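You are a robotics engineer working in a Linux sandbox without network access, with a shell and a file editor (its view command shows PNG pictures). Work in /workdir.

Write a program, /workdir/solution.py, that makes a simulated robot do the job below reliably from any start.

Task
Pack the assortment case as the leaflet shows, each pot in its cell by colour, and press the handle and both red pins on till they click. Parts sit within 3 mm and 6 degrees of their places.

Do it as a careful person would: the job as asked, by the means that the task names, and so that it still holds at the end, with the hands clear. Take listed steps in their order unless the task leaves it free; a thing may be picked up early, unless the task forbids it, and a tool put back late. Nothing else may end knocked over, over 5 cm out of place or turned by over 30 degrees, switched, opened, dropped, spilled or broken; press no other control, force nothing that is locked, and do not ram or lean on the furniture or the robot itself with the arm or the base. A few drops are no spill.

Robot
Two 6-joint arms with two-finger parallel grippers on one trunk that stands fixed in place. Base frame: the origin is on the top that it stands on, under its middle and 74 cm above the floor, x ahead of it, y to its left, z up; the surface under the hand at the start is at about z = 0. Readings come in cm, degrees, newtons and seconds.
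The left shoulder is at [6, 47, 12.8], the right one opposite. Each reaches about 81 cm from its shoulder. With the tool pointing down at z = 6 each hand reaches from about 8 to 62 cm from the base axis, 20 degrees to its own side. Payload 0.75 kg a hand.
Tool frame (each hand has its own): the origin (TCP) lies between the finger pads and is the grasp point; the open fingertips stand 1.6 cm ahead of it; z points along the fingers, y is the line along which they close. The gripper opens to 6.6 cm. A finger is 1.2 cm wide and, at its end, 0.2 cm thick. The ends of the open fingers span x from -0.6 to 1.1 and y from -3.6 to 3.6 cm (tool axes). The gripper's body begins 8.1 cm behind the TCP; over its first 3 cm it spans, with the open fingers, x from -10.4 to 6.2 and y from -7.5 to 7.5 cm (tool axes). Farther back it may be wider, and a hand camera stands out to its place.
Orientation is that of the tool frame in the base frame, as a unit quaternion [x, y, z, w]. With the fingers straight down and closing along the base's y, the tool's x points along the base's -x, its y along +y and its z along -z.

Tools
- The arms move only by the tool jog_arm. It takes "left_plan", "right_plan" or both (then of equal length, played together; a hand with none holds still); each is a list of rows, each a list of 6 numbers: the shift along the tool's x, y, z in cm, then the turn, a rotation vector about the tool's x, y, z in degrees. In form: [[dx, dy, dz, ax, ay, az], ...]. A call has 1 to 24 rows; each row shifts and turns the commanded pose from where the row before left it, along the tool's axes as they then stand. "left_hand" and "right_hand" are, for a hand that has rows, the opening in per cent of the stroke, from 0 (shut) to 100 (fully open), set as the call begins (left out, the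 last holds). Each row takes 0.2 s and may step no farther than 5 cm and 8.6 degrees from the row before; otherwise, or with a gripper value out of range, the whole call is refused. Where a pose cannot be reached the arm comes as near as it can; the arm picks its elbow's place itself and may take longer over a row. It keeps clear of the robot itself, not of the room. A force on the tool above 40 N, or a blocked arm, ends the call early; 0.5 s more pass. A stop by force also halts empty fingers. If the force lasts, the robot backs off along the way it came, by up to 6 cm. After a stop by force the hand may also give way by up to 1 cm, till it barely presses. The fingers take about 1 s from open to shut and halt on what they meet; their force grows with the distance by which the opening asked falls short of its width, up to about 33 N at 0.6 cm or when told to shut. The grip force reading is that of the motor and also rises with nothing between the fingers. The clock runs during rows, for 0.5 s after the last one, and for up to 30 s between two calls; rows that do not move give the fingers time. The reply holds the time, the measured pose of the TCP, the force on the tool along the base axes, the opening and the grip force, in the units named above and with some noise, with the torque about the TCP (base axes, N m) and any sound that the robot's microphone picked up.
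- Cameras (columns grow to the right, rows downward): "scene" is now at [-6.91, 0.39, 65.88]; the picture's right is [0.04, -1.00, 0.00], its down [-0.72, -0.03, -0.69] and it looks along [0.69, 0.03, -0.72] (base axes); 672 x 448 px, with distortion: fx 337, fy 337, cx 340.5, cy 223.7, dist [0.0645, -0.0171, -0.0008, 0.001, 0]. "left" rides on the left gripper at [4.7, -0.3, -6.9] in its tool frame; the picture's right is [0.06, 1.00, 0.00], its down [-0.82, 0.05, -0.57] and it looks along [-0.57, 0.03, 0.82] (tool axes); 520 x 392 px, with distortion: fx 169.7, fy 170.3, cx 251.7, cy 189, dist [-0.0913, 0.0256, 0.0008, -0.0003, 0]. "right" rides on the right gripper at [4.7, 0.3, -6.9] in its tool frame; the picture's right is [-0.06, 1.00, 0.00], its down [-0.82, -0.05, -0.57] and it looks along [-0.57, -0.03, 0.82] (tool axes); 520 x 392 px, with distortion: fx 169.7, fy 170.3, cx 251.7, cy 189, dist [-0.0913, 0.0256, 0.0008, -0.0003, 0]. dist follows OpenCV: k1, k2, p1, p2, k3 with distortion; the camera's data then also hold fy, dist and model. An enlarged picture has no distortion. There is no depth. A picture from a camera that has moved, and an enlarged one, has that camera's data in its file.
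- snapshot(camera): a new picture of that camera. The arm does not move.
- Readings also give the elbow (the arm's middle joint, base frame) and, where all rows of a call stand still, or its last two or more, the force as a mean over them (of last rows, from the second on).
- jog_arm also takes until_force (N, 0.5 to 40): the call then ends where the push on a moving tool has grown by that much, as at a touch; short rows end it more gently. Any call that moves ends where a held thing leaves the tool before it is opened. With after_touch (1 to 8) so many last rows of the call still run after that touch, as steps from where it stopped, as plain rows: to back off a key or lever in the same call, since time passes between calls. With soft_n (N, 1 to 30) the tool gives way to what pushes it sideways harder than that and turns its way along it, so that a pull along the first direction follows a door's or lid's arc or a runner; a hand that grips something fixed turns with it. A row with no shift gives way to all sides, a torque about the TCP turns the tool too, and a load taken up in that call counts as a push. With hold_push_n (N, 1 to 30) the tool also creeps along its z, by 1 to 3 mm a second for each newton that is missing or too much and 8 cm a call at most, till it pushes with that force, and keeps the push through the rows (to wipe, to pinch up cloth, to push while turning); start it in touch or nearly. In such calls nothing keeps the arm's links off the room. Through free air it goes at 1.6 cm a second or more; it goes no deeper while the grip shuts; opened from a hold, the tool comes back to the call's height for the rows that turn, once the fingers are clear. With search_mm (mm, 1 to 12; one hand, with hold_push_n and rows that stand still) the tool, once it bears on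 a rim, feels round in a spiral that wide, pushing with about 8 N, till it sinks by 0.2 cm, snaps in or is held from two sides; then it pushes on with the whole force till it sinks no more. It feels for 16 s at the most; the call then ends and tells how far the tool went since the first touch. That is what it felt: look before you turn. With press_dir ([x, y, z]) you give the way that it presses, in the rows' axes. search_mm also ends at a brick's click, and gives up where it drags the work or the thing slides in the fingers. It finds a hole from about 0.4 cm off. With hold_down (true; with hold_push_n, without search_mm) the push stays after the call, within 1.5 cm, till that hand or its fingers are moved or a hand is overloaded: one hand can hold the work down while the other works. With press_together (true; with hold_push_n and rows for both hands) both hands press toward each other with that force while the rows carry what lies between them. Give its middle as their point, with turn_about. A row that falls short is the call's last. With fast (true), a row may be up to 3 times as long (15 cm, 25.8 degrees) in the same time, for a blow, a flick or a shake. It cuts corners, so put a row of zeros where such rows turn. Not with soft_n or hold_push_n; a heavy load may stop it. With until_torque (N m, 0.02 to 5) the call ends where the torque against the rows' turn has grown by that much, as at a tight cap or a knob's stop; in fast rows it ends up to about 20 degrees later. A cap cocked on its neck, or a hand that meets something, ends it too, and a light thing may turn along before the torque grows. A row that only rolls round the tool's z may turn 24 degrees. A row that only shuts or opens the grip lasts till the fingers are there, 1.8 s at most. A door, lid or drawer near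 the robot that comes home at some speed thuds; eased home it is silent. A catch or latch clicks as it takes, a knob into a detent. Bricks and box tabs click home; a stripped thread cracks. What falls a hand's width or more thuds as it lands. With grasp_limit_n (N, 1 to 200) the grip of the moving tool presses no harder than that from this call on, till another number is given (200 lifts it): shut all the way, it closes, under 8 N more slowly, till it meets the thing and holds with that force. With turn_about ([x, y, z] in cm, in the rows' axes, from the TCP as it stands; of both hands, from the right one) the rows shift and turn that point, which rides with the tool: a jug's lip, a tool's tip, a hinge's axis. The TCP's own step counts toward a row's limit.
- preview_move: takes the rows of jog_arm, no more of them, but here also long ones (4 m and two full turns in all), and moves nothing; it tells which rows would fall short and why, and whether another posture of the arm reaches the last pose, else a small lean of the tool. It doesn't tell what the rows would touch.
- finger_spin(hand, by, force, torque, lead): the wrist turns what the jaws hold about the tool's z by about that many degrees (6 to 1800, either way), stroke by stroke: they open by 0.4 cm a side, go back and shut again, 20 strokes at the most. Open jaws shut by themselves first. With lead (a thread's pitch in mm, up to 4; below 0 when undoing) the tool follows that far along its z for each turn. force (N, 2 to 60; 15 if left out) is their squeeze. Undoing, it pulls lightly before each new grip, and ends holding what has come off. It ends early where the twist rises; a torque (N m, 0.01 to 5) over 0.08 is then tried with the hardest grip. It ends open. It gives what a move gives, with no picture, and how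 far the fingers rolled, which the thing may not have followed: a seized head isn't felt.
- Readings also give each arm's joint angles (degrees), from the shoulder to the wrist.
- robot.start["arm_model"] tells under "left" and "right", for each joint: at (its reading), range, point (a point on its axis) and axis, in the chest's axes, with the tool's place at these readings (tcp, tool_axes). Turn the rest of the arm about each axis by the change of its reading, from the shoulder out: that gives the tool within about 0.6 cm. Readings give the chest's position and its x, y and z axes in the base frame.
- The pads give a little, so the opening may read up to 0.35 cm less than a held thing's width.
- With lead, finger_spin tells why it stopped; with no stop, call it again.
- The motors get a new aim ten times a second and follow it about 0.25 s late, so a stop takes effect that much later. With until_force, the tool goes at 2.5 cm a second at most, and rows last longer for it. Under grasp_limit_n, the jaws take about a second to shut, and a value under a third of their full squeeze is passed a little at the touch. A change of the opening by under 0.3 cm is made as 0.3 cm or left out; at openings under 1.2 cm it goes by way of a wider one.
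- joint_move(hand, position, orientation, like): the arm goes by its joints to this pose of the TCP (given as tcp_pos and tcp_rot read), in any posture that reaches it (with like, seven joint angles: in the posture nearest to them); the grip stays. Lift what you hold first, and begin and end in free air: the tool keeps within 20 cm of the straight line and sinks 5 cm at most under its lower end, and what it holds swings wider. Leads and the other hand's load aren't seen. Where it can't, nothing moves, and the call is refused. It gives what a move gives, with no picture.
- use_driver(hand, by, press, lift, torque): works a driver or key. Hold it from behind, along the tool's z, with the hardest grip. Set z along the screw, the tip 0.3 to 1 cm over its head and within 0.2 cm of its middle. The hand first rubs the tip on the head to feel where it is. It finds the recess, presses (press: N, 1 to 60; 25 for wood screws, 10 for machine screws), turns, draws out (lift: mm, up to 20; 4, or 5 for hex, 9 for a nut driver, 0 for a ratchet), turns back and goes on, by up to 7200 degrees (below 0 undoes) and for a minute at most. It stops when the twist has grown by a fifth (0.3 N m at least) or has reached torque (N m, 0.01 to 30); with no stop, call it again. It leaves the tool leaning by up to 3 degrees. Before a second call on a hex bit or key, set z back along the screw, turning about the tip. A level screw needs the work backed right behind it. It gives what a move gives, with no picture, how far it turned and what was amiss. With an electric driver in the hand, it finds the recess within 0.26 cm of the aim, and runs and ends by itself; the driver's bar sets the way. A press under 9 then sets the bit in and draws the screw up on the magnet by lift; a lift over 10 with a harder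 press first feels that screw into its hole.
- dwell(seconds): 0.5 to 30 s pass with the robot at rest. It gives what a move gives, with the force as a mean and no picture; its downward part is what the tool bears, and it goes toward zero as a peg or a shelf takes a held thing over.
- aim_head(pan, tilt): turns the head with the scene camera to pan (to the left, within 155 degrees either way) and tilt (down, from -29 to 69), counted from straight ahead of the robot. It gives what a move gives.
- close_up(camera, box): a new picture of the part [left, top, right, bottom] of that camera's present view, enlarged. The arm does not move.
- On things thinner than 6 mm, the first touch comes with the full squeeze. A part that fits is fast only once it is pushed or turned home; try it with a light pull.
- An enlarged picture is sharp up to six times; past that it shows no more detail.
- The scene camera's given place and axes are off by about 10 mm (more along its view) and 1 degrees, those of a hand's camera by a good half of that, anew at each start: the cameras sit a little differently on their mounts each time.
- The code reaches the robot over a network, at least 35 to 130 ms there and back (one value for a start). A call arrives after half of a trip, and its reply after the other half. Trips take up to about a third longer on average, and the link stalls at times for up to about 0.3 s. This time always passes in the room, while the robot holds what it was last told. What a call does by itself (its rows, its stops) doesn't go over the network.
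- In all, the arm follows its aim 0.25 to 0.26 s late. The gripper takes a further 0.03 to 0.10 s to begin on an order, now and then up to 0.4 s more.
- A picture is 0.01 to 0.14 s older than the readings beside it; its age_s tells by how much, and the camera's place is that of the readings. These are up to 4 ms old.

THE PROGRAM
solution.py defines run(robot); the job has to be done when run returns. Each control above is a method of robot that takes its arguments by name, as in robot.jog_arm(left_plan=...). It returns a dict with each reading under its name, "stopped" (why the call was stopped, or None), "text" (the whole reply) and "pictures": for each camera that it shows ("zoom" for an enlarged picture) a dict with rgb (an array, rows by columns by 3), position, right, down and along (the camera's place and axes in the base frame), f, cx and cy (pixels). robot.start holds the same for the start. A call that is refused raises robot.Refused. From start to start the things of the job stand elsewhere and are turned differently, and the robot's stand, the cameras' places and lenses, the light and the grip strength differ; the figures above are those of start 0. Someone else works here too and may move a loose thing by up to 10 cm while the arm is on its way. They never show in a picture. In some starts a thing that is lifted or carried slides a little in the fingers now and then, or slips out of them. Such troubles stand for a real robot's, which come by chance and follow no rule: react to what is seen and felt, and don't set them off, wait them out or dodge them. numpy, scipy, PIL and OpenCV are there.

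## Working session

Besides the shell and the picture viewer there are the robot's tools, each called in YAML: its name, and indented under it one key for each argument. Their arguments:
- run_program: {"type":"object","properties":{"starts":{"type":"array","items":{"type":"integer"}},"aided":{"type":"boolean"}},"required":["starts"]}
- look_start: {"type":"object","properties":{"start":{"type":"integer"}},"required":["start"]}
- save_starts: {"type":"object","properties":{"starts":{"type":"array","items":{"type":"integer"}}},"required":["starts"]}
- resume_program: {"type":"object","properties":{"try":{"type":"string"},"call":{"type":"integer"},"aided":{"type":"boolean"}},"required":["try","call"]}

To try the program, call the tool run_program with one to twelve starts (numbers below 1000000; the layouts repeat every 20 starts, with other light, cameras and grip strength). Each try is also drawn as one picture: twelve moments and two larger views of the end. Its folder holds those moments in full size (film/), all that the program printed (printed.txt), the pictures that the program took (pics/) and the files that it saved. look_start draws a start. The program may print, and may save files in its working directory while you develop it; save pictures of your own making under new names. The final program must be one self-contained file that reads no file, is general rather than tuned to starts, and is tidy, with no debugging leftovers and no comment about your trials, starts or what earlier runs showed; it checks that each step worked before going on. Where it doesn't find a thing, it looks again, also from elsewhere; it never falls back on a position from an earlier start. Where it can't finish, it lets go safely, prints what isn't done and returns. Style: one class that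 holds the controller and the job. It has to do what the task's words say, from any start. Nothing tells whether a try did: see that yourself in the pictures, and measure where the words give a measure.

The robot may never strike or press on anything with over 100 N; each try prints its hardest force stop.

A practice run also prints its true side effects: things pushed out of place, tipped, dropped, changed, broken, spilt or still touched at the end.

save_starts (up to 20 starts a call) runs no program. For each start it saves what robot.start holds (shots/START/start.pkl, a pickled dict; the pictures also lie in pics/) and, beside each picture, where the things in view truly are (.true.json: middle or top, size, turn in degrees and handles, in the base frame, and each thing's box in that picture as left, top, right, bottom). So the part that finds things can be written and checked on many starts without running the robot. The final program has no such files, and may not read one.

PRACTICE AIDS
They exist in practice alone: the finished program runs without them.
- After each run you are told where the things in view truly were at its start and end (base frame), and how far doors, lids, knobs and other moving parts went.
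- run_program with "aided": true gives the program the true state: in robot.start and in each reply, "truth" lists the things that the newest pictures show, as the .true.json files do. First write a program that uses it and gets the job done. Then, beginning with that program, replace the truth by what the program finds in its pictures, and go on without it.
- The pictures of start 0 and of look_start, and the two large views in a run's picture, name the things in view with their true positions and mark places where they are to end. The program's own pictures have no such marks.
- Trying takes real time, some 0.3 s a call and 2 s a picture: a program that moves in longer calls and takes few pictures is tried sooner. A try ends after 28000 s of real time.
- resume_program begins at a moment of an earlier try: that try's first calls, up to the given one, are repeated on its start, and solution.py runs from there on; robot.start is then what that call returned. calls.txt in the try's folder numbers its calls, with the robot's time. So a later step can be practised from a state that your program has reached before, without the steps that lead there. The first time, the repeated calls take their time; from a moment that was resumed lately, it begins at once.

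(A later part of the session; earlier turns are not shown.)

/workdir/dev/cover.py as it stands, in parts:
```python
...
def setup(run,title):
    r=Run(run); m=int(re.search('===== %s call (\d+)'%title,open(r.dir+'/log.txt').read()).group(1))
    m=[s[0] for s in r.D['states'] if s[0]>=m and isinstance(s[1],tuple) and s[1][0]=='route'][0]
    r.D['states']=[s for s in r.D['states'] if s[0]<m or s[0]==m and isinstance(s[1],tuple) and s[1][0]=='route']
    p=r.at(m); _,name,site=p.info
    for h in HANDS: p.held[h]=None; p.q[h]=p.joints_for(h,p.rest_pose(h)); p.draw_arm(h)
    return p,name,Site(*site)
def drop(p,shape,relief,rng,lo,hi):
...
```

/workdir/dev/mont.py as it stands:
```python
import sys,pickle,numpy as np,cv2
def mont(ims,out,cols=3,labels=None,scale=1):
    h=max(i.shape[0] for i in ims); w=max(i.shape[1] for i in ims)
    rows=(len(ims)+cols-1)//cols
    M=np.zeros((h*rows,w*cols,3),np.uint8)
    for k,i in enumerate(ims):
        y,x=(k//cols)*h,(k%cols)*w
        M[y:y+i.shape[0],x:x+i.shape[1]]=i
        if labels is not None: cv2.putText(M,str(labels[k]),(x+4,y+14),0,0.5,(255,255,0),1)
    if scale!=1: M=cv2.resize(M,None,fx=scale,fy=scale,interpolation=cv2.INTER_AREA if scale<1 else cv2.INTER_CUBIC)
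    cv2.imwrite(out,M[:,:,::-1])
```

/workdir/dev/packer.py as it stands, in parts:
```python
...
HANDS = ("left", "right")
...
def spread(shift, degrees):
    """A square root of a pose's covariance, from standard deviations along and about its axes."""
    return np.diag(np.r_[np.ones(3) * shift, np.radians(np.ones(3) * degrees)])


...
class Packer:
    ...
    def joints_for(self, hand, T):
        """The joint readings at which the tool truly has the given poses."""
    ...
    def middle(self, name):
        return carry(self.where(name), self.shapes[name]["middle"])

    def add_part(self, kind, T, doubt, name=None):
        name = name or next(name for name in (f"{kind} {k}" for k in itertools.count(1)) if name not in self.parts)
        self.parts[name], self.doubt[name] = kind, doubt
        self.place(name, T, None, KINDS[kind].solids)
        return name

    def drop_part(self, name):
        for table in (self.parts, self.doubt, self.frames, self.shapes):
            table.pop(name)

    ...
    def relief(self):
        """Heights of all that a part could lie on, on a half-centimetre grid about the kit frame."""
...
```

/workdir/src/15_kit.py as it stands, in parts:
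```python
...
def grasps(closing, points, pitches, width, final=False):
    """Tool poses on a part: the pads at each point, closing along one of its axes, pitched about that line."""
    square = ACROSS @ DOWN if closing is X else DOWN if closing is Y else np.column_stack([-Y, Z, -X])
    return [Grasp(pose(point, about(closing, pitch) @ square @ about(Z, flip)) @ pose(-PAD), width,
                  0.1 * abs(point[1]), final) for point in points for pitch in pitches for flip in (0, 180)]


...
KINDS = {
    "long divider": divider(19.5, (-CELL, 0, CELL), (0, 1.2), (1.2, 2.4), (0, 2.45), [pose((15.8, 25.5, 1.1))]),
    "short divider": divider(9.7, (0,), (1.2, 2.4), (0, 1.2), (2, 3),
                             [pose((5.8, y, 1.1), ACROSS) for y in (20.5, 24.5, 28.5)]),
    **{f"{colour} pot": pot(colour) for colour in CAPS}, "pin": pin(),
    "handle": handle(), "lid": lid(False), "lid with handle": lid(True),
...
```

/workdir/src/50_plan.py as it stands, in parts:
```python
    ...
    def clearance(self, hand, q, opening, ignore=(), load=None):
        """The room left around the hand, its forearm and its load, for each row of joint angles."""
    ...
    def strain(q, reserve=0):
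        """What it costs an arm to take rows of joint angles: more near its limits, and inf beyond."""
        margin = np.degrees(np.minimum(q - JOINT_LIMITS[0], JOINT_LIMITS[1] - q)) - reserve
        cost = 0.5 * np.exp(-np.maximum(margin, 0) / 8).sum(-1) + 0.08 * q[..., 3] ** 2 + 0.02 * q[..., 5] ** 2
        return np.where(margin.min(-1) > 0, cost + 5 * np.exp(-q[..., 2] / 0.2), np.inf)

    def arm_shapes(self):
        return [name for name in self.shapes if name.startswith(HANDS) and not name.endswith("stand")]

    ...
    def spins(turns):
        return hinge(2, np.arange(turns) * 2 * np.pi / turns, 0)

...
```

```bash
cd /workdir && cat src/60_hands.py
```

```text
    # ------------------------------------------------------------------ taking, passing and releasing parts

    def attach(self, name, parent):
        T = self.where(name)
        self.place(name, T if parent is None else inverse(self.where(parent)) @ T, parent)

    def loosen(self, name, shift, degrees):
        """Allows for a part to have shifted and turned."""
        self.doubt[name] = widen(self.doubt[name], self.leeway(name, shift, degrees))

    def find_again(self, hand, name, also=(), scene=True):
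        """Looks at a part, with a wider search if need be.  Returns False if it is clearly not there."""
        seen = self.look(hand, [name, *also], scene)[name]
        if seen is False and not scene:
            return self.find_again(hand, name, also)
        return seen is not False or self.reconsider(name, [self.frames[name][1]], self.leeway(name, 0.6, 9))

    def lose(self, name, why="is not where it should be"):
        """Forgets where a part is, so that it will be searched for."""
        for hand in HANDS:
            if self.held[hand] == name and self.opening[hand] > SHUT:
                self.lay_down(hand)
            elif self.held[hand] == name:
                self.held[hand] = None
        self.seated.pop(name, None)
        self.lost_at = self.middle(name)
        self.drop_part(name)
        raise Trouble(f"the {name} {why}")

    def holding(self, hand):
        """Whether the fingers are held apart by about the width of the part."""
        width = self.grasp[hand].width
        return max(width - 0.6, SHUT) < self.opening[hand] < width + 0.5

    def hold(self, hand, name, aim):
        """Notes that the fingers have shut on a part, which they set square and midway between them."""
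        shut = self.where(hand) @ pose(PAD)
        twist = gap(self.where(name) @ aim @ pose(PAD), shut) * (1, 0, 1, 0, 1, 0)
        self.place(name, pose(PAD) @ inverse(nudge(twist)) @ pose(-PAD) @ inverse(aim), hand)
        self.as_taken[hand] = self.frames[name][1], self.leeway(name, (0.08, 0.05, 0.08), (1, 0.8, 1), shut)
        self.held = {hand: name, other(hand): None}
        self.seated.pop(name, None)

    def watch(self, hand, also=(), swings=()):
        """Checks that the hand still has its part, and finds how it sits in the fingers now."""
        name, (before, doubt) = self.held[hand], self.as_taken[hand]
        self.frames[name], self.doubt[name] = (hand, before), doubt
        seen = self.look(hand, [name, *also], True)[name]
        poses = [pose(PAD, about(Y, angle)) @ pose(-PAD) @ inverse(self.grasp[hand].pose) for angle in swings]
        slide = self.leeway(name, (0.5, 0.05, 0.5), (1.5, 7, 1.5), self.where(hand) @ pose(PAD))
        if self.reconsider(name, [before] + poses, slide):
            self.as_taken[hand] = self.frames[name][1], self.doubt[name]
        elif seen is False and swings:
            self.lose(name)
        elif seen is False:
            raise Trouble(f"the {name} has shifted in the fingers")

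    def show(self, hand):
        """Holds a part up before the scene camera, to find it even if it has swung far in the fingers."""
        self.travel(hand, self.showing_pose(hand))
        self.watch(hand, swings=range(-90, 91, 15))

    def close_in(self, hand, name, grasp, aim, approach):
        """Brings the open fingers round a part, steering by its picture, and shuts them."""
        self.glide(hand, approach(self.where(name) @ aim, 1.8))
        if not self.find_again(hand, name, scene=False):
            self.lose(name)
        self.glide(hand, self.where(name) @ aim, 0.7)
        self.settle(hand, self.where(name) @ aim, [PAD], 0.2)
        if apart(self.where(hand), self.where(name) @ aim)[0] > 0.6:
            raise Trouble(f"the fingers do not get round the {name}")
        if np.ptp(self.corners(self.shapes[name], self.where(name))[:, 2]) < 0.7:
            self.bear_down(hand, self.joints_for(hand, raised(self.where(name) @ aim, -0.15)), 2)
        self.grasp[hand] = grasp
        self.grip(hand, 0)
        if not self.holding(hand):
            self.grip(hand, grasp.width + GAPE)
            self.loosen(name, 0.5, 8)
            raise Trouble(f"the fingers missed the {name}")
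        self.hold(hand, name, aim)

    def take(self, hand, name, grasp, T):
        """Picks up a part with the tool at about pose T, unless a closer look calls for another grasp."""
        self.park(other(hand))
        aim = inverse(self.where(name)) @ T
        self.travel(hand, backed(T, 5), grasp.width + GAPE)
        self.loosen(name, (0.15, 0.15, 0.01), (0.2, 0.2, 1.5))
        if not self.find_again(hand, name, scene=np.linalg.norm(self.doubt[name][:3]) > 0.45):
            self.lose(name)
        far, angle = apart(T, self.where(name) @ aim)
        if far > 0.8 or angle > 8:
            return
        self.close_in(hand, name, grasp, aim, backed)
        self.glide(hand, raised(self.where(hand), 3.5), free=False)
        self.watch(hand)

    def hand_over(self, giver, name, T, grasp):
        """Holds a part at pose T for the other hand to take with a grasp."""
        taker = other(giver)

        def drawn_back(tool, distance):
            return tool @ pose(-distance * Z)

        self.park(taker)
        self.travel(giver, T @ inverse(self.frames[name][1]))
        self.watch(giver)
        self.travel(taker, drawn_back(self.where(name) @ grasp.pose, 9), grasp.width + GAPE)
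        self.look(taker)
        self.glide(taker, drawn_back(self.where(name) @ grasp.pose, 4.5))
        self.loosen(name, 0.08, 0.5)
        if not self.find_again(taker, name, scene=False):
            self.glide(taker, drawn_back(self.where(taker), 5))
            raise Trouble(f"the {taker} hand does not see the {name}")
        try:
            self.close_in(taker, name, grasp, grasp.pose, drawn_back)
        except Trouble:
            self.glide(taker, drawn_back(self.where(taker), 7), free=False)
            raise
        self.grip(giver, self.grasp[giver].width + GAPE)
        self.glide(giver, drawn_back(self.where(giver), 6))
        self.park(giver)
        self.watch(taker)

    def release(self, hand, frame):
        """Lets go of the held part, which then belongs to a frame, and draws the hand back."""
        name = self.held[hand]
        self.attach(name, frame)
        self.held[hand] = None
        self.grip(hand, self.opening[hand] + 0.9)
        self.glide(hand, backed(self.where(hand), 4), 0.7, free=False)
        self.loosen(name, 0.2, 3)

    def lay_down(self, hand):
        """Lets go of the held part on the free table, the same way up if the arm allows it."""
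        name = self.held[hand]
        spot, inside = self.spare_site(name).pose[:3, 3], self.frames[name][1]
        points = np.vstack([carry(inside, self.shapes[name]["edges"][::4, :3]), self.hand_balls(self.opening[hand])[:, :3]])
        poses = np.concatenate([self.spins(24) @ pose(rotation=R) for R in (self.where(hand)[:3, :3], DOWN)])
        for T in poses:
            T[:3, 3] = np.r_[(spot - carry(T @ inside, self.shapes[name]["middle"]))[:2], 0.25 - carry(T, points)[:, 2].min()]
        q = self.joints_for(hand, poses)
        cramped = np.maximum(0.2 - self.clearance(hand, q, self.opening[hand], ["table"], name), 0)
        T = poses[np.argmin(self.strain(q) + np.repeat([0, 2], 24) + 5 * cramped)]
        self.travel(hand, raised(T, 4))
        self.glide(hand, T, 0.5, free=False, until_force=15)
        self.release(hand, None)
        self.loosen(name, 0.5, 8)

    def set_aside(self, name):
        """Moves a part to the free table with any grasp; if none gets at it, a part that hems it in."""
        far = {part: np.linalg.norm(self.middle(part) - self.middle(name)) for part in self.parts
               if part == name or self.parts[part].endswith(("pot", "pin"))}
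        for part in sorted((part for part in far if far[part] < self.shapes[name]["radius"] + 4), key=far.get):
            holds = KINDS[self.parts[part]].grasps
            options = [(cost, hand, hold, T) for hand in HANDS
                       for hold, T, cost in zip(holds, *self.site_costs(hand, part, self.where(part), holds, GAPE))]
            cost, hand, hold, T = min(options, key=lambda option: option[0])
            if np.isfinite(cost) and not any(self.held.values()):
                self.take(hand, part, hold, T)
                break
        for hand in HANDS:
            if self.held[hand]:
                self.lay_down(hand)

    def fetch(self, name, site):
        """Gets a part into a hand that can fit it at a site.  Returns the hand, and the site turned to suit it."""
        for _ in range(8):
            route = self.route(name, site)
            if not np.isfinite(route.cost):
                self.set_aside(name)
                break
            elif self.held[route.hand] != name:
                self.take(route.hand, name, route.grasp, route.pick)
            elif route.meeting:
                self.hand_over(route.hand, name, *route.meeting)
            elif route.final:
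                return route.hand, route.site
            else:
                self.stand(route.hand, route.site, 3)
        raise Trouble(f"no grasp serves for the {name}")

    # ------------------------------------------------------------------ fitting parts

    def aim(self, hand, site, height=0.0):
        """The tool pose that has the held part at a height above a site."""
        return raised(self.where(site.frame) @ site.pose, height) @ inverse(self.frames[self.held[hand]][1])

    def misfit(self, name, site):
        """How far a part's foot is across from a site and above it, and by how many degrees it leans."""
        D = inverse(self.where(site.frame) @ site.pose) @ self.where(name)
        return np.hypot(D[0, 3], D[1, 3]), D[2, 3], np.degrees(np.arccos(np.clip(D[2, 2], -1, 1)))

    def sits(self, name, site):
        """Whether a part is down at a site and level.  Only pots have room to stand off their places."""
        across, height, lean = self.misfit(name, site)
        rise = abs(self.where(name)[2, 1]) * self.shapes[name]["half"][1]
        level = rise < 0.4 and (lean < 4.5 or "divider" in name)
        return across < (0.2 if "pot" in name else 0.4) and height < 0.25 and level

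    def verify(self, hand, name, site):
        if not self.find_again(hand, name):
            self.lose(name)
        if site.frame == "case" and not self.sits(name, site):
            self.seated.pop(name, None)
            raise Trouble(f"the {name} sits askew")

    def arrive(self, hand, site, height, also=()):
        """Carries the held part to a height above a site."""
        self.travel(hand, self.aim(hand, site, height))
        self.watch(hand, also)

    def line_up(self, hand, site, height, tolerance=0.07, also=()):
        """Holds the part at a height right above a site, as the pictures show it."""
        name = self.held[hand]
        reach = self.shapes[name]["half"][1] * (KINDS[self.parts[name]].turns == 2)
        self.glide(hand, self.aim(hand, site, height), 0.7)
        for _ in range(3):
            before = self.aim(hand, site, height)
            self.watch(hand, also)
            feet = carry(self.frames[name][1], np.outer(SIDES, reach * Y))
            self.settle(hand, self.aim(hand, site, height), feet, tolerance)
            if apart(before, self.aim(hand, site, height))[0] < 0.25:
                break

    def lower(self, hand, site, most=8, enough=0.04):
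        """Lowers the held part till it is down or bears some newtons.  Returns how high it still is."""
        name = self.held[hand]
        T = raised(self.where(hand), -self.misfit(name, site)[1])
        self.glide(hand, raised(T, enough - 0.14), 0.3, free=False)
        for newtons in range(2, most + 1, 3):
            if self.misfit(name, site)[1] < enough:
                break
            self.bear_down(hand, self.joints_for(hand, T), newtons)
        self.relax(hand)
        return self.misfit(name, site)[1]

    def stand(self, hand, site, height):
        """Stands the held part on a site, coming down from a height."""
        name, tolerance = self.held[hand], 0.07 if site.frame == "case" else 0.3
        self.arrive(hand, site, height)
        self.line_up(hand, site, 0.9, 2 * tolerance)
        self.glide(hand, self.aim(hand, site, 0.25), 0.3, free=False)
        self.settle(hand, self.aim(hand, site, 0.25), [self.frames[name][1][:3, 3]], tolerance)
        if self.misfit(name, site)[1] > 0.6:
            raise Trouble(f"the {name} does not go down")
        self.release(hand, site.frame)
        self.place(name, pose(np.r_[self.frames[name][1][:2, 3], site.pose[2, 3]], site.pose[:3, :3]), site.frame)
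        self.doubt[name] = self.leeway(name, (0.25, 0.25, 0.02), (0.2, 0.2, 3))
        self.verify(hand, name, site)

    def fit_pot(self, hand, site):
        self.stand(hand, site, 5.8)

    def fit_divider(self, hand, site):
        """Puts the far end of a divider into its slot first, and slides it to the wall before levelling it."""
        name = self.held[hand]
        half, depth = self.shapes[name]["half"][1], RIM - FLOOR
        way = -np.sign(carry(inverse(self.frames[name][1]), PAD)[1])

        def slanted(drop, slide):
            return Site(site.frame, site.pose @ pose(way * slide * Y, about(X, -way * np.degrees(drop / half))))

        self.arrive(hand, slanted(0.45, -0.2), depth + 2.5)
        self.line_up(hand, slanted(0.45, -0.2), depth + 0.45 + 0.45)
        for drop, slide, height in ((0.45, -0.2, depth - 0.25), (0.45, 0.3, depth - 0.25), (0.3, 0.2, depth - 1), (0, 0, 1)):
            self.glide(hand, self.aim(hand, slanted(drop, slide), height), 0.3, free=False)
            if self.misfit(name, site)[1] > height + 0.5:
                raise Trouble(f"the {name} does not enter its slots")
        if self.lower(hand, site) > 0.3:
            raise Trouble(f"the {name} does not go down")
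        self.release(hand, site.frame)
        self.inspect(hand, name, site)

    def inspect(self, hand, name, site):
        """Looks at a part from its side, to see that it sits at its site."""
        self.place(name, site.pose, site.frame)
        self.doubt[name] = self.leeway(name, 0.15, 1.2)
        self.travel(hand, self.viewpoint(hand, self.where(name) @ pose(self.shapes[name]["middle"])), FULL_OPENING)
        self.verify(hand, name, site)

    def push(self, hand, most):
        """Pushes down harder and harder, till there is a click or the fingers slide."""
        q = self.joints_for(hand, raised(self.where(hand), -0.1))
        for newtons in range(8, most + 1, 3):
            height = self.where(hand)[2, 3]
            if self.clicked or not self.bear_down(hand, q, newtons) or self.where(hand)[2, 3] < height - 0.35:
                break
        self.relax(hand)

    def tamp(self, hand, name):
        """Presses a part home with the shut fingertips on its top."""
        self.release(hand, "case")
        if not self.find_again(hand, name):
            self.lose(name)
        top = 2 * self.shapes[name]["middle"][2] * Z
        holds = [hold._replace(pose=hold.pose @ pose(-0.7 * Z)) for hold in grasps(X, [top], (0, 10, 20, 30), 0)]
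        poses, costs = self.site_costs(hand, name, self.where(name), holds, 0)
        aim = inverse(self.where(name)) @ poses[costs.argmin()]
        self.travel(hand, raised(self.where(name) @ aim, 1.5), 0)
        self.look(hand, [name], True)
        self.settle(hand, raised(self.where(name) @ aim, 0.8), [PAD + 0.7 * Z], 0.1)
        self.glide(hand, raised(self.where(name) @ aim, -0.1), 0.3, free=False)
        self.push(hand, 32)
        self.glide(hand, raised(self.where(hand), 4), 0.7, free=False)
        self.loosen(name, 0.2, 3)

    def press_home(self, hand, site):
        """Presses the held part onto a site till it clicks; by its top if it slides in the fingers."""
        name, self.clicked = self.held[hand], False
        self.lower(hand, site, 5)
        if not self.clicked:
            self.push(hand, 23)
        if not self.clicked:
            self.watch(hand)
            across, height, lean = self.misfit(name, site)
            if across > 0.25 or height > 0.7 or lean > 6:
                raise Trouble(f"the {name} does not go on")
            self.tamp(hand, name)
        if not self.clicked:
            raise Trouble(f"the {name} does not click")

    def fit_handle(self, hand, site):
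        name, lid = self.held[hand], site.frame
        self.arrive(hand, site, 3.5, [lid])
        if not self.find_again(hand, lid):
            self.lose(lid)
        self.line_up(hand, site, 1.3, also=[lid])
        self.press_home(hand, site)
        whole = self.add_part("lid with handle", self.where(lid), spread(0.15, 1.5))
        self.kit.subtract(["handle", "lid"])
        self.kit["lid with handle"] += 1
        for part in (name, lid):
            self.drop_part(part)
        if self.held[hand]:
            self.held[hand], self.grasp[hand] = whole, self.grasp[hand]._replace(pose=raised(self.grasp[hand].pose, 3.6))
            self.place(whole, self.as_taken[hand][0] @ pose(-3.6 * Z), hand)
            self.as_taken[hand] = self.frames[whole][1], self.leeway(whole, 0.15, 1.5, self.where(hand) @ pose(PAD))
            self.glide(hand, raised(self.where(hand), 2.5), 0.5, free=False)
            self.watch(hand)

    def fit_lid(self, hand, site):
        name = self.held[hand]
        self.arrive(hand, site, 4.2)
        self.line_up(hand, site, RIM - LUG + 0.5)
        if self.lower(hand, site) > 0.25:
            raise Trouble("the lid does not go down")
        self.release(hand, site.frame)
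        self.inspect(hand, name, site)

    def fit_pin(self, hand, site):
        name = self.held[hand]
        self.arrive(hand, site, 5)
        self.line_up(hand, site, 1.9 + 0.4)
        self.press_home(hand, site)
        if self.held[hand]:
            self.release(hand, site.frame)
        self.verify(hand, name, site)
```

```bash
cd /workdir && cat src/70_job.py src/90_run.py dev/hooks.py dev/e3.py dev/cover.py dev/ed.py
```

```text
    # ------------------------------------------------------------------ the job

    def survey(self):
        """Finds the kit and returns the leaflet's colours, with the head turned another way if need be."""
        for hand in HANDS:
            self.park(hand)
        for pan, tilt in ((0, 55), (0, 48), (12, 52), (-12, 52)):
            self.note(self.ask("aim_head", pan=pan, tilt=tilt))
            try:
                self.find_kit()
                self.sharpen_scene_camera()
                return self.read_leaflet()
            except Trouble as trouble:
                self.report(trouble)
        raise Trouble("the kit and its leaflet cannot be made out")

    def calibrate(self, hand):
        """Learns the errors of an arm and its camera from several views of the kit."""
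        s = np.sign(self.shoulder[hand][1])
        self.travel(hand, pose((0, s * 14, 20), about(Z, -s * 45) @ DOWN))
        self.find_camera_mount(hand)
        self.grip(hand, FULL_OPENING)
        self.look(hand)
        for point, yaw, tilt in (((4, s * 24, 14), 40, 0), ((2, s * 12, 14), -100, 20), ((0, s * 18, 16), 0, -25)):
            T = pose(point, about(Z, s * yaw) @ about(Y, tilt) @ DOWN)
            if np.isfinite(self.strain(self.joints_for(hand, T), -LAST_RESERVE)):
                self.travel(hand, T)
                self.look(hand)
        self.park(hand)

    def get_ready(self):
        """Finds the kit and its parts, and calibrates the arms.  Returns the leaflet's steps."""
        colours = self.survey()
        self.kit = Counter(["long divider", "pin", "pin", "handle", "lid"] + 3 * ["short divider"])
        self.kit.update(f"{colour} pot" for colour in colours)
        self.search()
        for hand in HANDS:
            self.persist(3, self.calibrate, hand)
        return self.steps(colours)

    def steps(self, colours):
        """The leaflet's steps, in their order."""
        steps = [Step("the long divider", "long divider", Site("case", pose(FLOOR * Z)), self.fit_divider)]
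        steps += [Step(f"short divider {k + 1}", "short divider", Site("case", pose((0, y, FLOOR), ACROSS)), self.fit_divider)
                  for k, y in enumerate((-CELL, 0, CELL))]
        steps += [Step(f"the {colour} pot in cell {k + 1}", f"{colour} pot", Site("case", T), self.fit_pot)
                  for k, (colour, T) in enumerate(zip(colours, CELLS))]
        steps += [Step("the handle", "handle", Site("case", pose(3.6 * Z)), self.fit_handle),
                  Step("the lid", "lid with handle", Site("case", pose(LUG * Z)), self.fit_lid)]
        return steps + [Step(f"the {hand} pin", "pin", Site("case", pose((0, s * PIN_HOLE, PIN_FOOT))), self.fit_pin)
                        for hand, s in zip(HANDS, (1, -1))]

    def undone(self, steps):
        done = [step.title for step in self.seated.values()]
        return [step for step in steps if step.title not in done]

    def choose(self, kind, site):
        """A part of a kind that is not yet fitted: one in a hand, else the one nearest to the site."""
        if self.missing() and not any(self.held.values()) or kind not in self.parts.values():
            self.search(kind)
        names = [name for name in self.parts if self.parts[name] == kind and name not in self.seated]
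        if not names:
            raise Trouble(f"no {kind} can be found")
        point = (self.where(site.frame) @ site.pose)[:3, 3]
        name = min(names, key=lambda name: np.linalg.norm(self.middle(name) - point) * (name not in self.held.values()))
        self.make_sure(name)
        return name

    def strays(self):
        """The parts that lie in or on the case without being fitted."""
        return [name for name in self.parts if name not in self.seated and name not in self.held.values()
                and "lid" not in name and (np.abs(self.middle(name)[:2]) < (6, 12)).all()]

    def review(self):
        """Looks over the case to make sure that its pots, or else its lid and pins, are still in their places."""
        names = [name for name in self.seated if name in self.parts and "divider" not in name]
        names = [name for name in names if "pot" not in name] or names
        hand = self.hover(np.array([0, 0, 8]), 24)
        for name in names:
            self.loosen(name, 0.08, 0.8)
        seen = self.look(hand, ["case", *names], True)
        for name in names:
            if not (seen[name] and self.sits(name, self.seated[name].site)):
                self.inspect(hand, name, self.seated[name].site)

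    def install(self, step):
        """Fits one part at its site."""
        if step.kind in ("handle", "lid with handle") and not any(self.held.values()):
            self.review()
        site = Site(self.choose("lid", step.site), step.site.pose) if step.kind == "handle" else step.site
        name = self.choose(step.kind, site)
        for stray in set(self.strays()) - {name} if step.kind != "pin" else ():
            self.make_sure(stray)
            self.set_aside(stray)
            raise Trouble(f"the {stray} was in the way")
        step.fit(*self.fetch(name, site))
        self.seated[name] = step

    def advance(self, steps):
        """Takes the first step that is not done.  Returns True when all are, and a last look confirms it."""
        for step in self.undone(steps)[:1]:
            return self.install(step)
        self.review()
        return True

    def recover(self):
        """Gets the hands up and away from the work after something went wrong."""
        for hand in HANDS:
            if self.where(hand)[2, 3] < 13:
                self.relax(hand)
                self.glide(hand, backed(self.where(hand), 3.5), 0.6, free=False)
        if self.kit:
            self.check_kit()
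        for hand in sorted(HANDS, key=lambda hand: bool(self.held[hand])):
            if self.held[hand]:
                self.show(hand)
            else:
                self.park(hand)

    def report(self, trouble):
        print(f"Trying again: {trouble}.")

    def persist(self, tries, action, *arguments):
        """Carries out an action, and again from a safe place as long as it goes wrong, up to some tries."""
        for attempt in range(1, tries + 1):
            try:
                if attempt > 1:
                    self.recover()
                return action(*arguments)
            except (Trouble, self.robot.Refused, np.linalg.LinAlgError) as trouble:
                if attempt == tries:
                    raise Trouble(trouble) from None
                self.report(trouble)

    def stand_clear(self):
        """Lays down whatever a hand still holds, and folds both arms back."""
        for hand in sorted(HANDS, key=lambda hand: bool(self.held[hand])):
            if self.held[hand]:
                self.lay_down(hand)
            self.park(hand)

    def pack(self):
        """Does the whole job, or as much of it as can be done in order."""
        steps = []
        try:
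            steps = self.get_ready()
            if not any(self.persist(12, self.advance, steps) for _ in range(2 * len(steps))):
                raise Trouble("parts keep coming out of their places")
            print("The case is packed, closed and pinned.")
        except Trouble as trouble:
            undone = ", ".join(step.title for step in self.undone(steps)) or "the last check"
            print(f"Stopping: {trouble}.  Not done: {undone if steps else 'the whole job'}.")
        try:
            self.persist(3, self.stand_clear)
        except Trouble as trouble:
            print(f"The arms are not folded back: {trouble}.")


def run(robot):
    Packer(robot).pack()


# ---- development only
import pickle, time, traceback, copy, sys, os
np.set_printoptions(suppress=True,precision=2,linewidth=200)
LOG=open('log.txt','w')
def log(*a): print(*a,file=LOG,flush=True)
class Stop(Exception): pass
class Spy:
    def __init__(s,r):
        s.r=r; s.start=r.start; s.Refused=r.Refused; s.truth=r.start.get('truth') or []; s.n=0; s.calls=[]; s.t=0
    def __getattr__(s,k):
        def f(**a):
            s.n+=1
            try: x=getattr(s.r,k)(**a)
            except s.r.Refused as e: log(s.n,'REFUSED',k,e); raise
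            if x.get('truth'): s.truth=x['truth']
            s.t=x.get('t') or s.t
            s.calls.append((s.n,k,a,{q:(v if q!='pictures' else {c:{m:w for m,w in p.items() if m!='rgb'} for c,p in v.items()}) for q,v in x.items()}))
            extra=[l for l in x.get('text','').split('\n') if l and not l.startswith(('left','right','t:','chest','head pan','stops so far'))]
            if k in('snapshot','close_up'): extra=[l for l in extra if 'heard' in l]
            if x.get('stopped') or extra: log('  ',s.n,k,'stopped',x.get('stopped'),extra)
            return x
        return f
TRUE={'long divider':'long divider','short divider':'short divider','handle':'black case handle','lid':'clear case lid','lid with handle':'clear case lid','pin':'red locking pin',**{c+' pot':c+'-lidded pot' for c in CAPS}}
class Dev(Packer):
    def __init__(s,robot):
        s.states=[]; s.O=None; s.pics=[]; s.troubles=0
        super().__init__(Spy(robot))
        t=[x for x in s.robot.truth if x['name']=='long divider']
        if t: s.O=np.array(t[0]['centre'])-[15.8,25.5,2.3]
    def state(s):
        d={k:v for k,v in s.__dict__.items() if k not in('robot','states','shapes','reply','pics','troubles','pictures')}
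        d['grasp']={h:tuple(g) for h,g in s.grasp.items()}; d['seated']={n:(x.title,x.kind,tuple(x.site),None) for n,x in s.seated.items()}
        return copy.deepcopy(d)
    def err(s,name):
        if s.O is None: return ''
        c=s.middle(name) if 'with' not in name else carry(s.where(name),2.25*Z); t=[x for x in s.robot.truth if x['name']==TRUE.get(s.parts.get(name),'assortment case')+'']
        if not t: return 'no truth'
        x=min(t,key=lambda x:np.linalg.norm(np.array(x['centre'])-s.O-c)); T=s.where(name)
        return f"est-true {c-(np.array(x['centre'])-s.O)} true {np.array(x['centre'])-s.O} yaw {x['yaw']}/{np.degrees(np.arctan2(T[1,1],T[0,1])):.1f} tilt {x['tilt']}/{np.degrees(np.arccos(min(T[2,2],1))):.1f}"
    def picture(s,*a,**k):
        p=super().picture(*a,**k); p['n']=s.robot.n; s.pics=s.pics[-3:]+[p]; return p
    def draw(s,pic,names,tag):
        im=pic['rgb'].astype(np.uint8); pr=s.probes(pic,[n for n in names if n in s.shapes])
        if len(pr['solid']):
            o,w=s.edge_hits(pic,pr,np.full(len(pr['solid']),4.)); ok=((np.abs(o)<1.5)&(w>0.25)).any(1)
            for p,g in zip(pr['pixels'].round().astype(int),ok): im[p[1],p[0]]=(0,255,0) if g else (255,0,255)
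        cv2.putText(im,f"{pic['n']} {tag}",(4,14),0,.5,(255,255,0),1); os.makedirs('o',exist_ok=True); cv2.imwrite(f"o/{pic['n']:04d}.jpg",im[:,:,::-1],[1,92])
    def fit(s,*a,**k):
        r=super().fit(*a,**k); s.match=r[1]; return r
    def look(s,hand,parts=(),scene=False,**k):
        s.states.append((s.robot.n,(hand,parts,scene),s.state())); T=s.where(hand); t=time.process_time()
        seen=super().look(hand,parts,scene,**k); m=s.match; marks=[n for n in m if n not in parts]
        log(s.robot.n,'look',hand,'at',s.where(hand)[:3,3],'corr %.2f %.2f'%apart(T,s.where(hand)),'marks',np.round(sum(m[n] for n in marks)),'cpu %.1f'%(time.process_time()-t))
        for n in parts: log('     ',n,np.round(m.get(n,0)),{True:'',False:'UNSEEN',None:'HIDDEN'}[seen[n]],s.err(n))
        for p in s.pictures: s.draw(p,[n for n in m if n!=p.get('skip')],' '.join(parts))
        return seen
    def reconsider(s,name,poses,doubt):
        sc=[]; f=s.fit; T=s.where(name)
        def g(*a):
            r=f(*a); sc.append((round(r[1][name][2]),)+tuple(np.round(apart(T,s.where(name)),2))); return r
        s.fit=g; r=super().reconsider(name,poses,doubt); del s.fit
        log('      recon',sc[0][0],' '.join('%d(%.2f,%.0f)'%x for x in sc[1:]),'MOVED '+s.err(name) if r else ''); return r
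    def settle(s,hand,T,P,*a):
        n=s.robot.n; E=lambda:(carry(s.where(hand),P)-carry(T,P)).mean(0); e=E(); super().settle(hand,T,P,*a); log(s.robot.n,'settle',s.robot.n-n,'from',e,'to',E(),'%.2f'%apart(s.where(hand),T)[1])
    def bear_down(s,hand,q,n):
        T=s.where(hand); r=super().bear_down(hand,q,n); log(s.robot.n,'bear',n,'moved',s.where(hand)[:3,3]-T[:3,3],'F',s.reply[hand+'_force'],'w',s.opening[hand],'CLICK'*s.clicked); return r
    def route(s,name,site):
        t=time.process_time(); s.states.append((s.robot.n,('route',name,tuple(site)),s.state())); r=super().route(name,site)
        if not np.isfinite(r.cost): log('NO ROUTE',name); return r
        log('ROUTE',name,'%.2f'%r.cost,r.hand,carry(r.grasp.pose,PAD),r.grasp.pose[:3,2],'meet' if r.meeting else 'final' if r.final else 'spare','cpu %.1f'%(time.process_time()-t))
        if r.meeting: log('   meet at',r.meeting[0][:3,3],'giver z',(r.meeting[0]@r.grasp.pose)[:3,2],'taker z',(r.meeting[0]@r.meeting[1].pose)[:3,2],carry(r.meeting[1].pose,PAD),r.meeting[1].pose[:3,2])
        return r
    def misfit(s,name,site):
        r=super().misfit(name,site)
        if name not in s.held.values(): log('   misfit',name,np.array(r))
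        return r
    def lower(s,hand,site,*a):
        r=super().lower(hand,site,*a); log(s.robot.n,'lowered to',np.array(s.misfit(s.held[hand],site))); return r
    def gather(s,pics):
        old=set(s.parts); s.states.append((s.robot.n,'gather',s.state())); t=time.process_time(); super().gather(pics)
        log(s.robot.n,'gather: missing',s.missing(),'cpu %.1f'%(time.process_time()-t))
        for n in s.parts:
            if n not in old and np.linalg.norm(s.doubt[n][:3])>.3: log('     new',n,s.err(n))
    def spot_loose(s,kind,pics,*a):
        if len(pics)>1: s.states.append((s.robot.n,('spot',kind,[p['n'] for p in pics],a),s.state()))
        t=time.process_time(); T=super().spot_loose(kind,pics,*a)
        if len(pics)>1:
            if T is None: log(s.robot.n,'two views:',kind,'NOT FOUND')
            else:
                n=s.add_part(kind,T,spread(1,1)); log(s.robot.n,'two views:',kind,s.err(n),'cpu %.1f'%(time.process_time()-t))
                for p in pics: s.draw(p,[n],kind)
                s.drop_part(n)
        return T
    def review(s):
        log(s.robot.n,'===== review'); super().review()
    def lay_down(s,hand):
        log(s.robot.n,'lay_down',s.held[hand]); super().lay_down(hand)
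    def report(s,t):
        log(s.robot.n,'!!!! TROUBLE',t); print(s.robot.n,t); s.troubles+=1
        if s.troubles>MOST: raise Stop()
    def install(s,step):
        log('=====',step.title,'call',s.robot.n,'t',s.robot.t); super().install(step)
    def glide(s,hand,T,*a,**k):
        r=super().glide(hand,T,*a,**k); log(s.robot.n,'glide',hand,'err',s.where(hand)[:3,3]-T[:3,3],'%.2f'%apart(s.where(hand),T)[1],'F',s.reply[hand+'_force'],'w',s.opening[hand]); return r
    def travel(s,hand,T,*a,**k):
        r=super().travel(hand,T,*a,**k); log(s.robot.n,'travel',hand,T[:3,3],'err',s.where(hand)[:3,3]-T[:3,3],'q',np.degrees(s.q[hand]).round()); return r
    def grip(s,hand,o):
        super().grip(hand,o); log(s.robot.n,'grip',hand,round(o,2),'->',s.opening[hand],s.reply[hand+'_gripper_force'])
    def save(s):
        s.states.append((s.robot.n,None,s.state()))
        pickle.dump(dict(states=s.states,calls=s.robot.calls,start={k:v for k,v in s.robot.start.items()}),open('dev.pkl','wb'))
def run(robot):
    p=Dev(robot); t=time.time()
    try: trial(p)
    except Stop: pass
    except Exception: log(traceback.format_exc()); print(traceback.format_exc()[-600:])
    log('END calls',p.robot.n,'sim t',p.robot.t,'real',round(time.time()-t),'cpu',round(time.process_time())); p.save()
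_show=Dev.show
def show(s,hand):
    log(s.robot.n,'SHOW',s.held[hand]); _show(s,hand)
Dev.show=show
def trial(p):
    if PART != slice(0,None):
        f=p.steps; p.steps=lambda c: f(c)[PART]
    p.pack()
PART=slice(0,None); MOST=10
# which resting poses of a dropped part have no grasp / no route; usage: cover.py run 'step title' count region
import sys,os,re; sys.path.insert(0,'/workdir/dev')
from off import *
from scipy.optimize import minimize
def setup(run,title):
    r=Run(run); m=int(re.search('===== %s call (\d+)'%title,open(r.dir+'/log.txt').read()).group(1))
    m=[s[0] for s in r.D['states'] if s[0]>=m and isinstance(s[1],tuple) and s[1][0]=='route'][0]
    r.D['states']=[s for s in r.D['states'] if s[0]<m or s[0]==m and isinstance(s[1],tuple) and s[1][0]=='route']
    p=r.at(m); _,name,site=p.info
    for h in HANDS: p.held[h]=None; p.q[h]=p.joints_for(h,p.rest_pose(h)); p.draw_arm(h)
    return p,name,Site(*site)
def drop(p,shape,relief,rng,lo,hi):
    pts=shape['edges'][::3,:3]-shape['middle']
    for k,s,_,_ in shape['solids']:
        if k=='rod':
            a=np.linspace(0,2*np.pi,16,endpoint=False); pts=np.vstack([pts]+[np.column_stack([s[0]+s[4]*np.cos(a),s[1]+s[4]*np.sin(a),z+0*a])-shape['middle'] for z in np.linspace(s[2],s[3],6)])
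    c=rng.uniform(lo,hi); R0=Rotation.random(random_state=rng).as_matrix()
    def h(v):
        q=pts@(turn([v[0],v[1],0])@R0).T; cells=np.clip(np.round((q[:,:2]+c+v[2:]*2-(6,0))*2+(100,130)).astype(int),0,(199,259))
        return (relief[cells[:,0],cells[:,1]]-q[:,2]).max()+0.3*np.hypot(*v[2:])
    v=np.zeros(4); best=h(v)
    for s in np.geomspace(.4,.01,900):
        w=v+rng.normal(size=4)*s; e=h(w)
        if e<best: v,best=w,e
    R=turn([v[0],v[1],0])@R0
    return pose(np.r_[c+v[2:]*2,best-0.3*np.hypot(*v[2:])]-R@shape['middle'],R)
def one(a):
    run,title,n,lo,hi=a; p,name,site=setup(run,title); kind=p.parts[name]; shape=p.shapes[name]; rng=np.random.default_rng(3)
    p.drop_part(name); relief=p.relief(); out=[]
    for k in range(n):
        T=drop(p,shape,relief,rng,lo,hi); p.add_part(kind,T,spread(.1,1),name); t=time.time(); route=p.route(name,site)
        if not np.isfinite(route.cost):
            pick=min(p.site_costs(h,name,T,KINDS[kind].grasps,GAPE)[1].min() for h in HANDS)
            out.append('   %s z-axis %s y-axis %s %s'%(p.middle(name).round(1),T[:3,2].round(1),T[:3,1].round(1) if KINDS[kind].turns==2 else '','no way on' if np.isfinite(pick) else 'NO PICK'))
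        p.drop_part(name)
    return '%s: %d of %d without route\n'%(title,len(out),n)+'\n'.join(out[:7])
if __name__=='__main__':
    from multiprocessing import Pool
    J={'l':('the long divider',24,(-6,0),(15,26)),'s':('short divider 2',30,(-6,-5),(10,28)),'p':('the blue pot in cell 6',50,(-10,-30),(14,10)),'h':('the handle',30,(-14,-10),(14,28)),'n':('the left pin',40,(-10,-28),(6,14))}
    for x in Pool(2).imap(one,[('014_start1',*J[k]) for k in sys.argv[1]]): print(x)
def edit(p,*pairs):
    p='/workdir/'+p; s=open(p).read()
    for a,b in pairs:
        assert s.count(a)==1,(p,s.count(a),a)
        s=s.replace(a,b)
    open(p,'w').write(s)
def cut(p,a,b,new):
    p='/workdir/'+p; s=open(p).read(); i=s.index(a); j=s.index(b,i) if b else len(s); open(p,'w').write(s[:i]+new+s[j:])
```

```bash
cd /workdir && cat dev/off.py && cat > /tmp/p1.py <<'E'
import sys; sys.path.insert(0,'/workdir/dev')
from cover import *
p,name,site=setup('014_start1','the left pin'); kind=p.parts[name]; shape=p.shapes[name]; rng=np.random.default_rng(3)
p.drop_part(name); relief=p.relief()
for k in range(14):
    T=drop(p,shape,relief,rng,(-10,-28),(6,14)); p.add_part(kind,T,spread(.1,1),name)
    print(p.middle(name).round(2),T[:3,2].round(2))
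    for h in HANDS:
        holds=KINDS[kind].grasps[10:]
        poses=T@p.spins(24)@np.array([x.pose for x in holds])[:,None]
        q=p.joints_for(h,poses); tilt=np.degrees(np.arccos(np.clip(-poses[...,2,2],-1,1)))
        k=tilt.argmin(1)
        print('  ',h,[ (round(tilt[i,j]), round(float(p.strain(q[i,j])),1), round(float(p.clearance(h,q[i,j][None],2.8,[name]+p.arm_shapes())[0]),2)) for i,j in enumerate(k)])
    p.drop_part(name)
E
OMP_NUM_THREADS=1 python3 -W ignore /tmp/p1.py
```

```text
import sys,glob,pickle,copy,json,time; sys.path.insert(0,'/workdir/dev')
from packer import *
import packer
from mont import mont
np.set_printoptions(suppress=True,precision=2,linewidth=220)
class Run:
    def __init__(s,run):
        s.dir=sorted(glob.glob('/workdir/runs/%s*'%run))[0]; s.D=pickle.load(open(s.dir+'/dev.pkl','rb')); s.calls={c[0]:c for c in s.D['calls']}
        fs=sorted((f for f in glob.glob(s.dir+'/pics/*.png') if '/000_' not in f),key=lambda f:int(f.split('/')[-1].split('_')[0]))
        ns=[c[0] for c in s.D['calls'] if c[3].get('pictures')]; s.files=dict(zip(ns,fs[-len(ns):]))
    def reply(s,n):
        r=dict(s.calls[n][3])
        if r.get('pictures'):
            r['pictures']={c:dict(p,rgb=cv2.imread(s.files[n])[:,:,::-1].copy()) for c,p in r['pictures'].items()}
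        return r
    def at(s,n,cls=Packer):
        """the packer as it was at the last saved state with call number <= n; its robot replays from there"""
        m,info,st=[x for x in s.D['states'] if x[0]<=n][-1]; run=s
        class R:
            start=s.D['start']; k=m; Refused=KeyError
            def __getattr__(r,name):
                def f(**a):
                    r.k+=1; assert run.calls[r.k][1]==name,(r.k,run.calls[r.k][1],name); return run.reply(r.k)
                return f
        p=cls(R()); f0=p.frames; p.__dict__.update(copy.deepcopy(st)); p.info=info; p.grasp={h:Grasp(*g) for h,g in p.grasp.items()}; p.seated={n:Step(x[0],x[1],Site(*x[2]),None) for n,x in p.seated.items()}; p.frames={**f0,**p.frames}
        for name in p.frames:
            so={'board':BOARD,'case':CASE,'leaflet':LEAFLET,'neighbour':NEIGHBOUR}.get(name) or (KINDS[p.parts[name]].solids if name in p.parts else None)
            if so: p.shapes[name]=p.prepare(so)
        return p
    def pic(s,p,n):
        p.robot.k=n-1; k,a=s.calls[n][1:3]
        return Packer.picture(p,a['camera']) if k=='snapshot' else Packer.picture(p,a['camera'],(0,0,0))
def overlay(v,pic,names,k=1,crop=None):
    im=cv2.resize(pic['rgb'].astype(np.uint8),None,fx=k,fy=k,interpolation=cv2.INTER_CUBIC)
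    pr=v.probes(pic,names)
    if len(pr['solid']):
        o,w=v.edge_hits(pic,pr,np.full(len(pr['solid']),4.))
        ok=((np.abs(o)<1.5)&(w>0.25)).any(1)
        for p,g in zip(pr['pixels'],ok):
            q=((p+.5)*k-.5).round().astype(int); im[q[1]:q[1]+1+(k>1),q[0]:q[0]+1+(k>1)]=(0,255,0) if g else (255,0,255)
    if crop is not None:
        c=(v.project(pic,crop[0])*k).astype(int); w,h=crop[1:]; c=np.clip(c,(w//2,h//2),(im.shape[1]-w//2,im.shape[0]-h//2)); im=im[c[1]-h//2:c[1]+h//2,c[0]-w//2:c[0]+w//2]
    return im
[ -8.62 -18.04   0.72] [-0.1   0.99 -0.04]
   left [(3, inf, -0.29), (3, inf, -0.45), (13, inf, -0.96), (13, inf, -1.04), (28, inf, -1.2), (28, inf, -1.5)]
   right [(3, 0.0, -0.32), (3, 0.2, -0.32), (13, 0.1, -0.39), (13, 0.1, -0.52), (28, 0.2, -1.36), (28, 0.2, -1.09)]
[-1.89  2.3   7.  ] [-0.1  -0.99 -0.03]
   left [(7, 0.0, -0.51), (7, 0.2, -0.52), (15, 0.0, -0.6), (15, 0.1, -0.59), (29, 0.1, -0.66), (29, 0.1, -0.65)]
   right [(7, 0.7, -0.51), (7, 0.6, -0.52), (15, inf, -1.02), (15, inf, -1.2), (29, inf, -1.55), (29, inf, -1.67)]
[  3.52 -12.7    1.62] [-0.88 -0.48 -0.04]
   left [(3, inf, -1.97), (3, inf, -1.91), (13, inf, -1.95), (13, inf, -1.92), (28, inf, -1.89), (28, inf, -1.99)]
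   right [(3, 0.2, -1.55), (3, 0.0, -1.76), (13, 0.4, -1.83), (13, 0.1, -1.7), (28, 0.6, -1.96), (28, 0.4, -1.69)]
[ -3.76 -15.15   1.61] [ 0.4  -0.92 -0.04]
   left [(7, inf, -1.5), (7, inf, -1.69), (15, inf, -0.1), (15, inf, -0.62), (29, 0.1, -0.89), (29, inf, -1.57)]
   right [(7, 0.1, 0.07), (7, 0.0, 0.07), (15, 0.1, -0.1), (15, 0.0, -0.62), (29, 0.2, -0.89), (29, 0.0, -1.57)]
[ -1.45 -13.1    1.62] [ 0.95 -0.3  -0.04]
   left [(7, inf, -1.87), (7, inf, -1.78), (15, inf, -1.83), (15, inf, -1.73), (29, 0.8, -1.72), (29, 0.7, -1.53)]
   right [(7, 0.0, -1.07), (7, 0.1, -0.94), (15, 0.1, -1.31), (15, 0.1, -1.49), (29, 0.1, -1.72), (29, 0.1, -1.53)]
[ -1.78 -23.9    1.62] [-0.21 -0.98 -0.04]
   left [(3, inf, -1.26), (3, inf, -1.08), (13, inf, -1.33), (13, inf, -2.69), (28, inf, -0.85), (28, inf, -3.03)]
   right [(3, 0.2, -0.47), (3, 0.0, -0.42), (13, 0.2, -0.42), (13, 0.0, -0.44), (28, 0.3, -0.41), (28, 0.0, -1.86)]
[3.81 4.56 1.96] [ 0.98 -0.15 -0.09]
   left [(8, 0.0, -1.93), (8, 0.2, -1.91), (12, 0.0, -1.94), (12, 0.1, -1.93), (26, 0.1, -1.93), (26, 0.1, -1.92)]
   right [(8, inf, -1.99), (8, inf, -1.95), (12, inf, -1.91), (12, inf, -1.98), (26, inf, -1.94), (26, inf, -1.96)]
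[  2.06 -16.72   2.36] [-0.07  0.96 -0.27]
   left [(16, inf, -2.48), (16, inf, -0.21), (4, inf, -1.81), (4, inf, -1.97), (15, inf, -1.89), (15, inf, -1.96)]
   right [(16, 0.0, -2.21), (16, 0.2, -0.09), (4, 0.0, 0.01), (4, 0.1, 0.01), (15, 0.0, -0.08), (15, 0.1, -0.08)]
[ -4.38 -12.59   1.62] [ 0.82 -0.57 -0.04]
   left [(6, inf, -1.67), (6, inf, -1.76), (14, 0.9, -1.21), (14, 0.7, -1.48), (28, 0.1, -1.48), (28, 0.2, -1.33)]
   right [(6, 0.1, -1.22), (6, 0.1, -1.23), (14, 0.1, -1.21), (14, 0.0, -1.48), (28, 0.1, -1.48), (28, 0.0, -1.33)]
[ -2.11 -20.45   1.62] [-0.33  0.94 -0.03]
   left [(2, inf, -1.42), (2, inf, -1.54), (13, inf, -1.95), (13, inf, -1.98), (28, inf, -1.94), (28, inf, -2.06)]
   right [(2, 0.0, -0.65), (2, 0.1, -0.6), (13, 0.1, -0.63), (13, 0.1, -0.56), (28, 0.1, -0.6), (28, 0.1, -0.51)]
[-9.58 10.33  0.72] [-0.65 -0.76 -0.04]
   left [(6, 0.0, 0.04), (6, 0.1, -0.4), (14, 0.1, -0.19), (14, 0.1, -0.28), (28, 0.1, -0.45), (28, 0.1, -0.24)]
   right [(6, inf, -0.19), (6, inf, -0.32), (14, inf, -0.83), (14, inf, -0.89), (28, inf, -1.75), (28, inf, -3.77)]
[ -3.55 -13.23   1.62] [ 0.56  0.83 -0.03]
   left [(7, inf, -1.25), (7, inf, -1.28), (15, inf, -1.87), (15, inf, -1.85), (29, inf, -1.98), (29, inf, -1.91)]
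   right [(7, 0.0, -0.86), (7, inf, -0.42), (15, 0.0, -0.29), (15, inf, -0.01), (29, 0.4, -0.08), (29, inf, -0.07)]
[  2.06 -13.42   1.86] [-0.2  -0.97  0.17]
   left [(10, inf, -1.27), (10, inf, -1.6), (25, 0.3, -1.64), (25, 0.3, -1.98), (40, 0.2, -3.39), (40, 0.2, -4.38)]
   right [(10, 0.3, -0.75), (10, 0.0, -1.6), (25, 0.4, -1.64), (25, 0.1, -1.98), (40, 0.9, -3.39), (40, 0.9, -4.38)]
[6.19 1.38 1.61] [ 0.15  0.99 -0.04]
   left [(6, 0.2, -1.71), (6, 0.1, -1.74), (14, 0.3, -1.92), (14, 0.2, -1.95), (28, 1.5, -1.99), (28, inf, -1.98)]
   right [(6, inf, -1.8), (6, inf, -1.74), (14, 0.2, -1.92), (14, 0.4, -1.95), (28, 0.1, -1.99), (28, 0.2, -1.98)]
```

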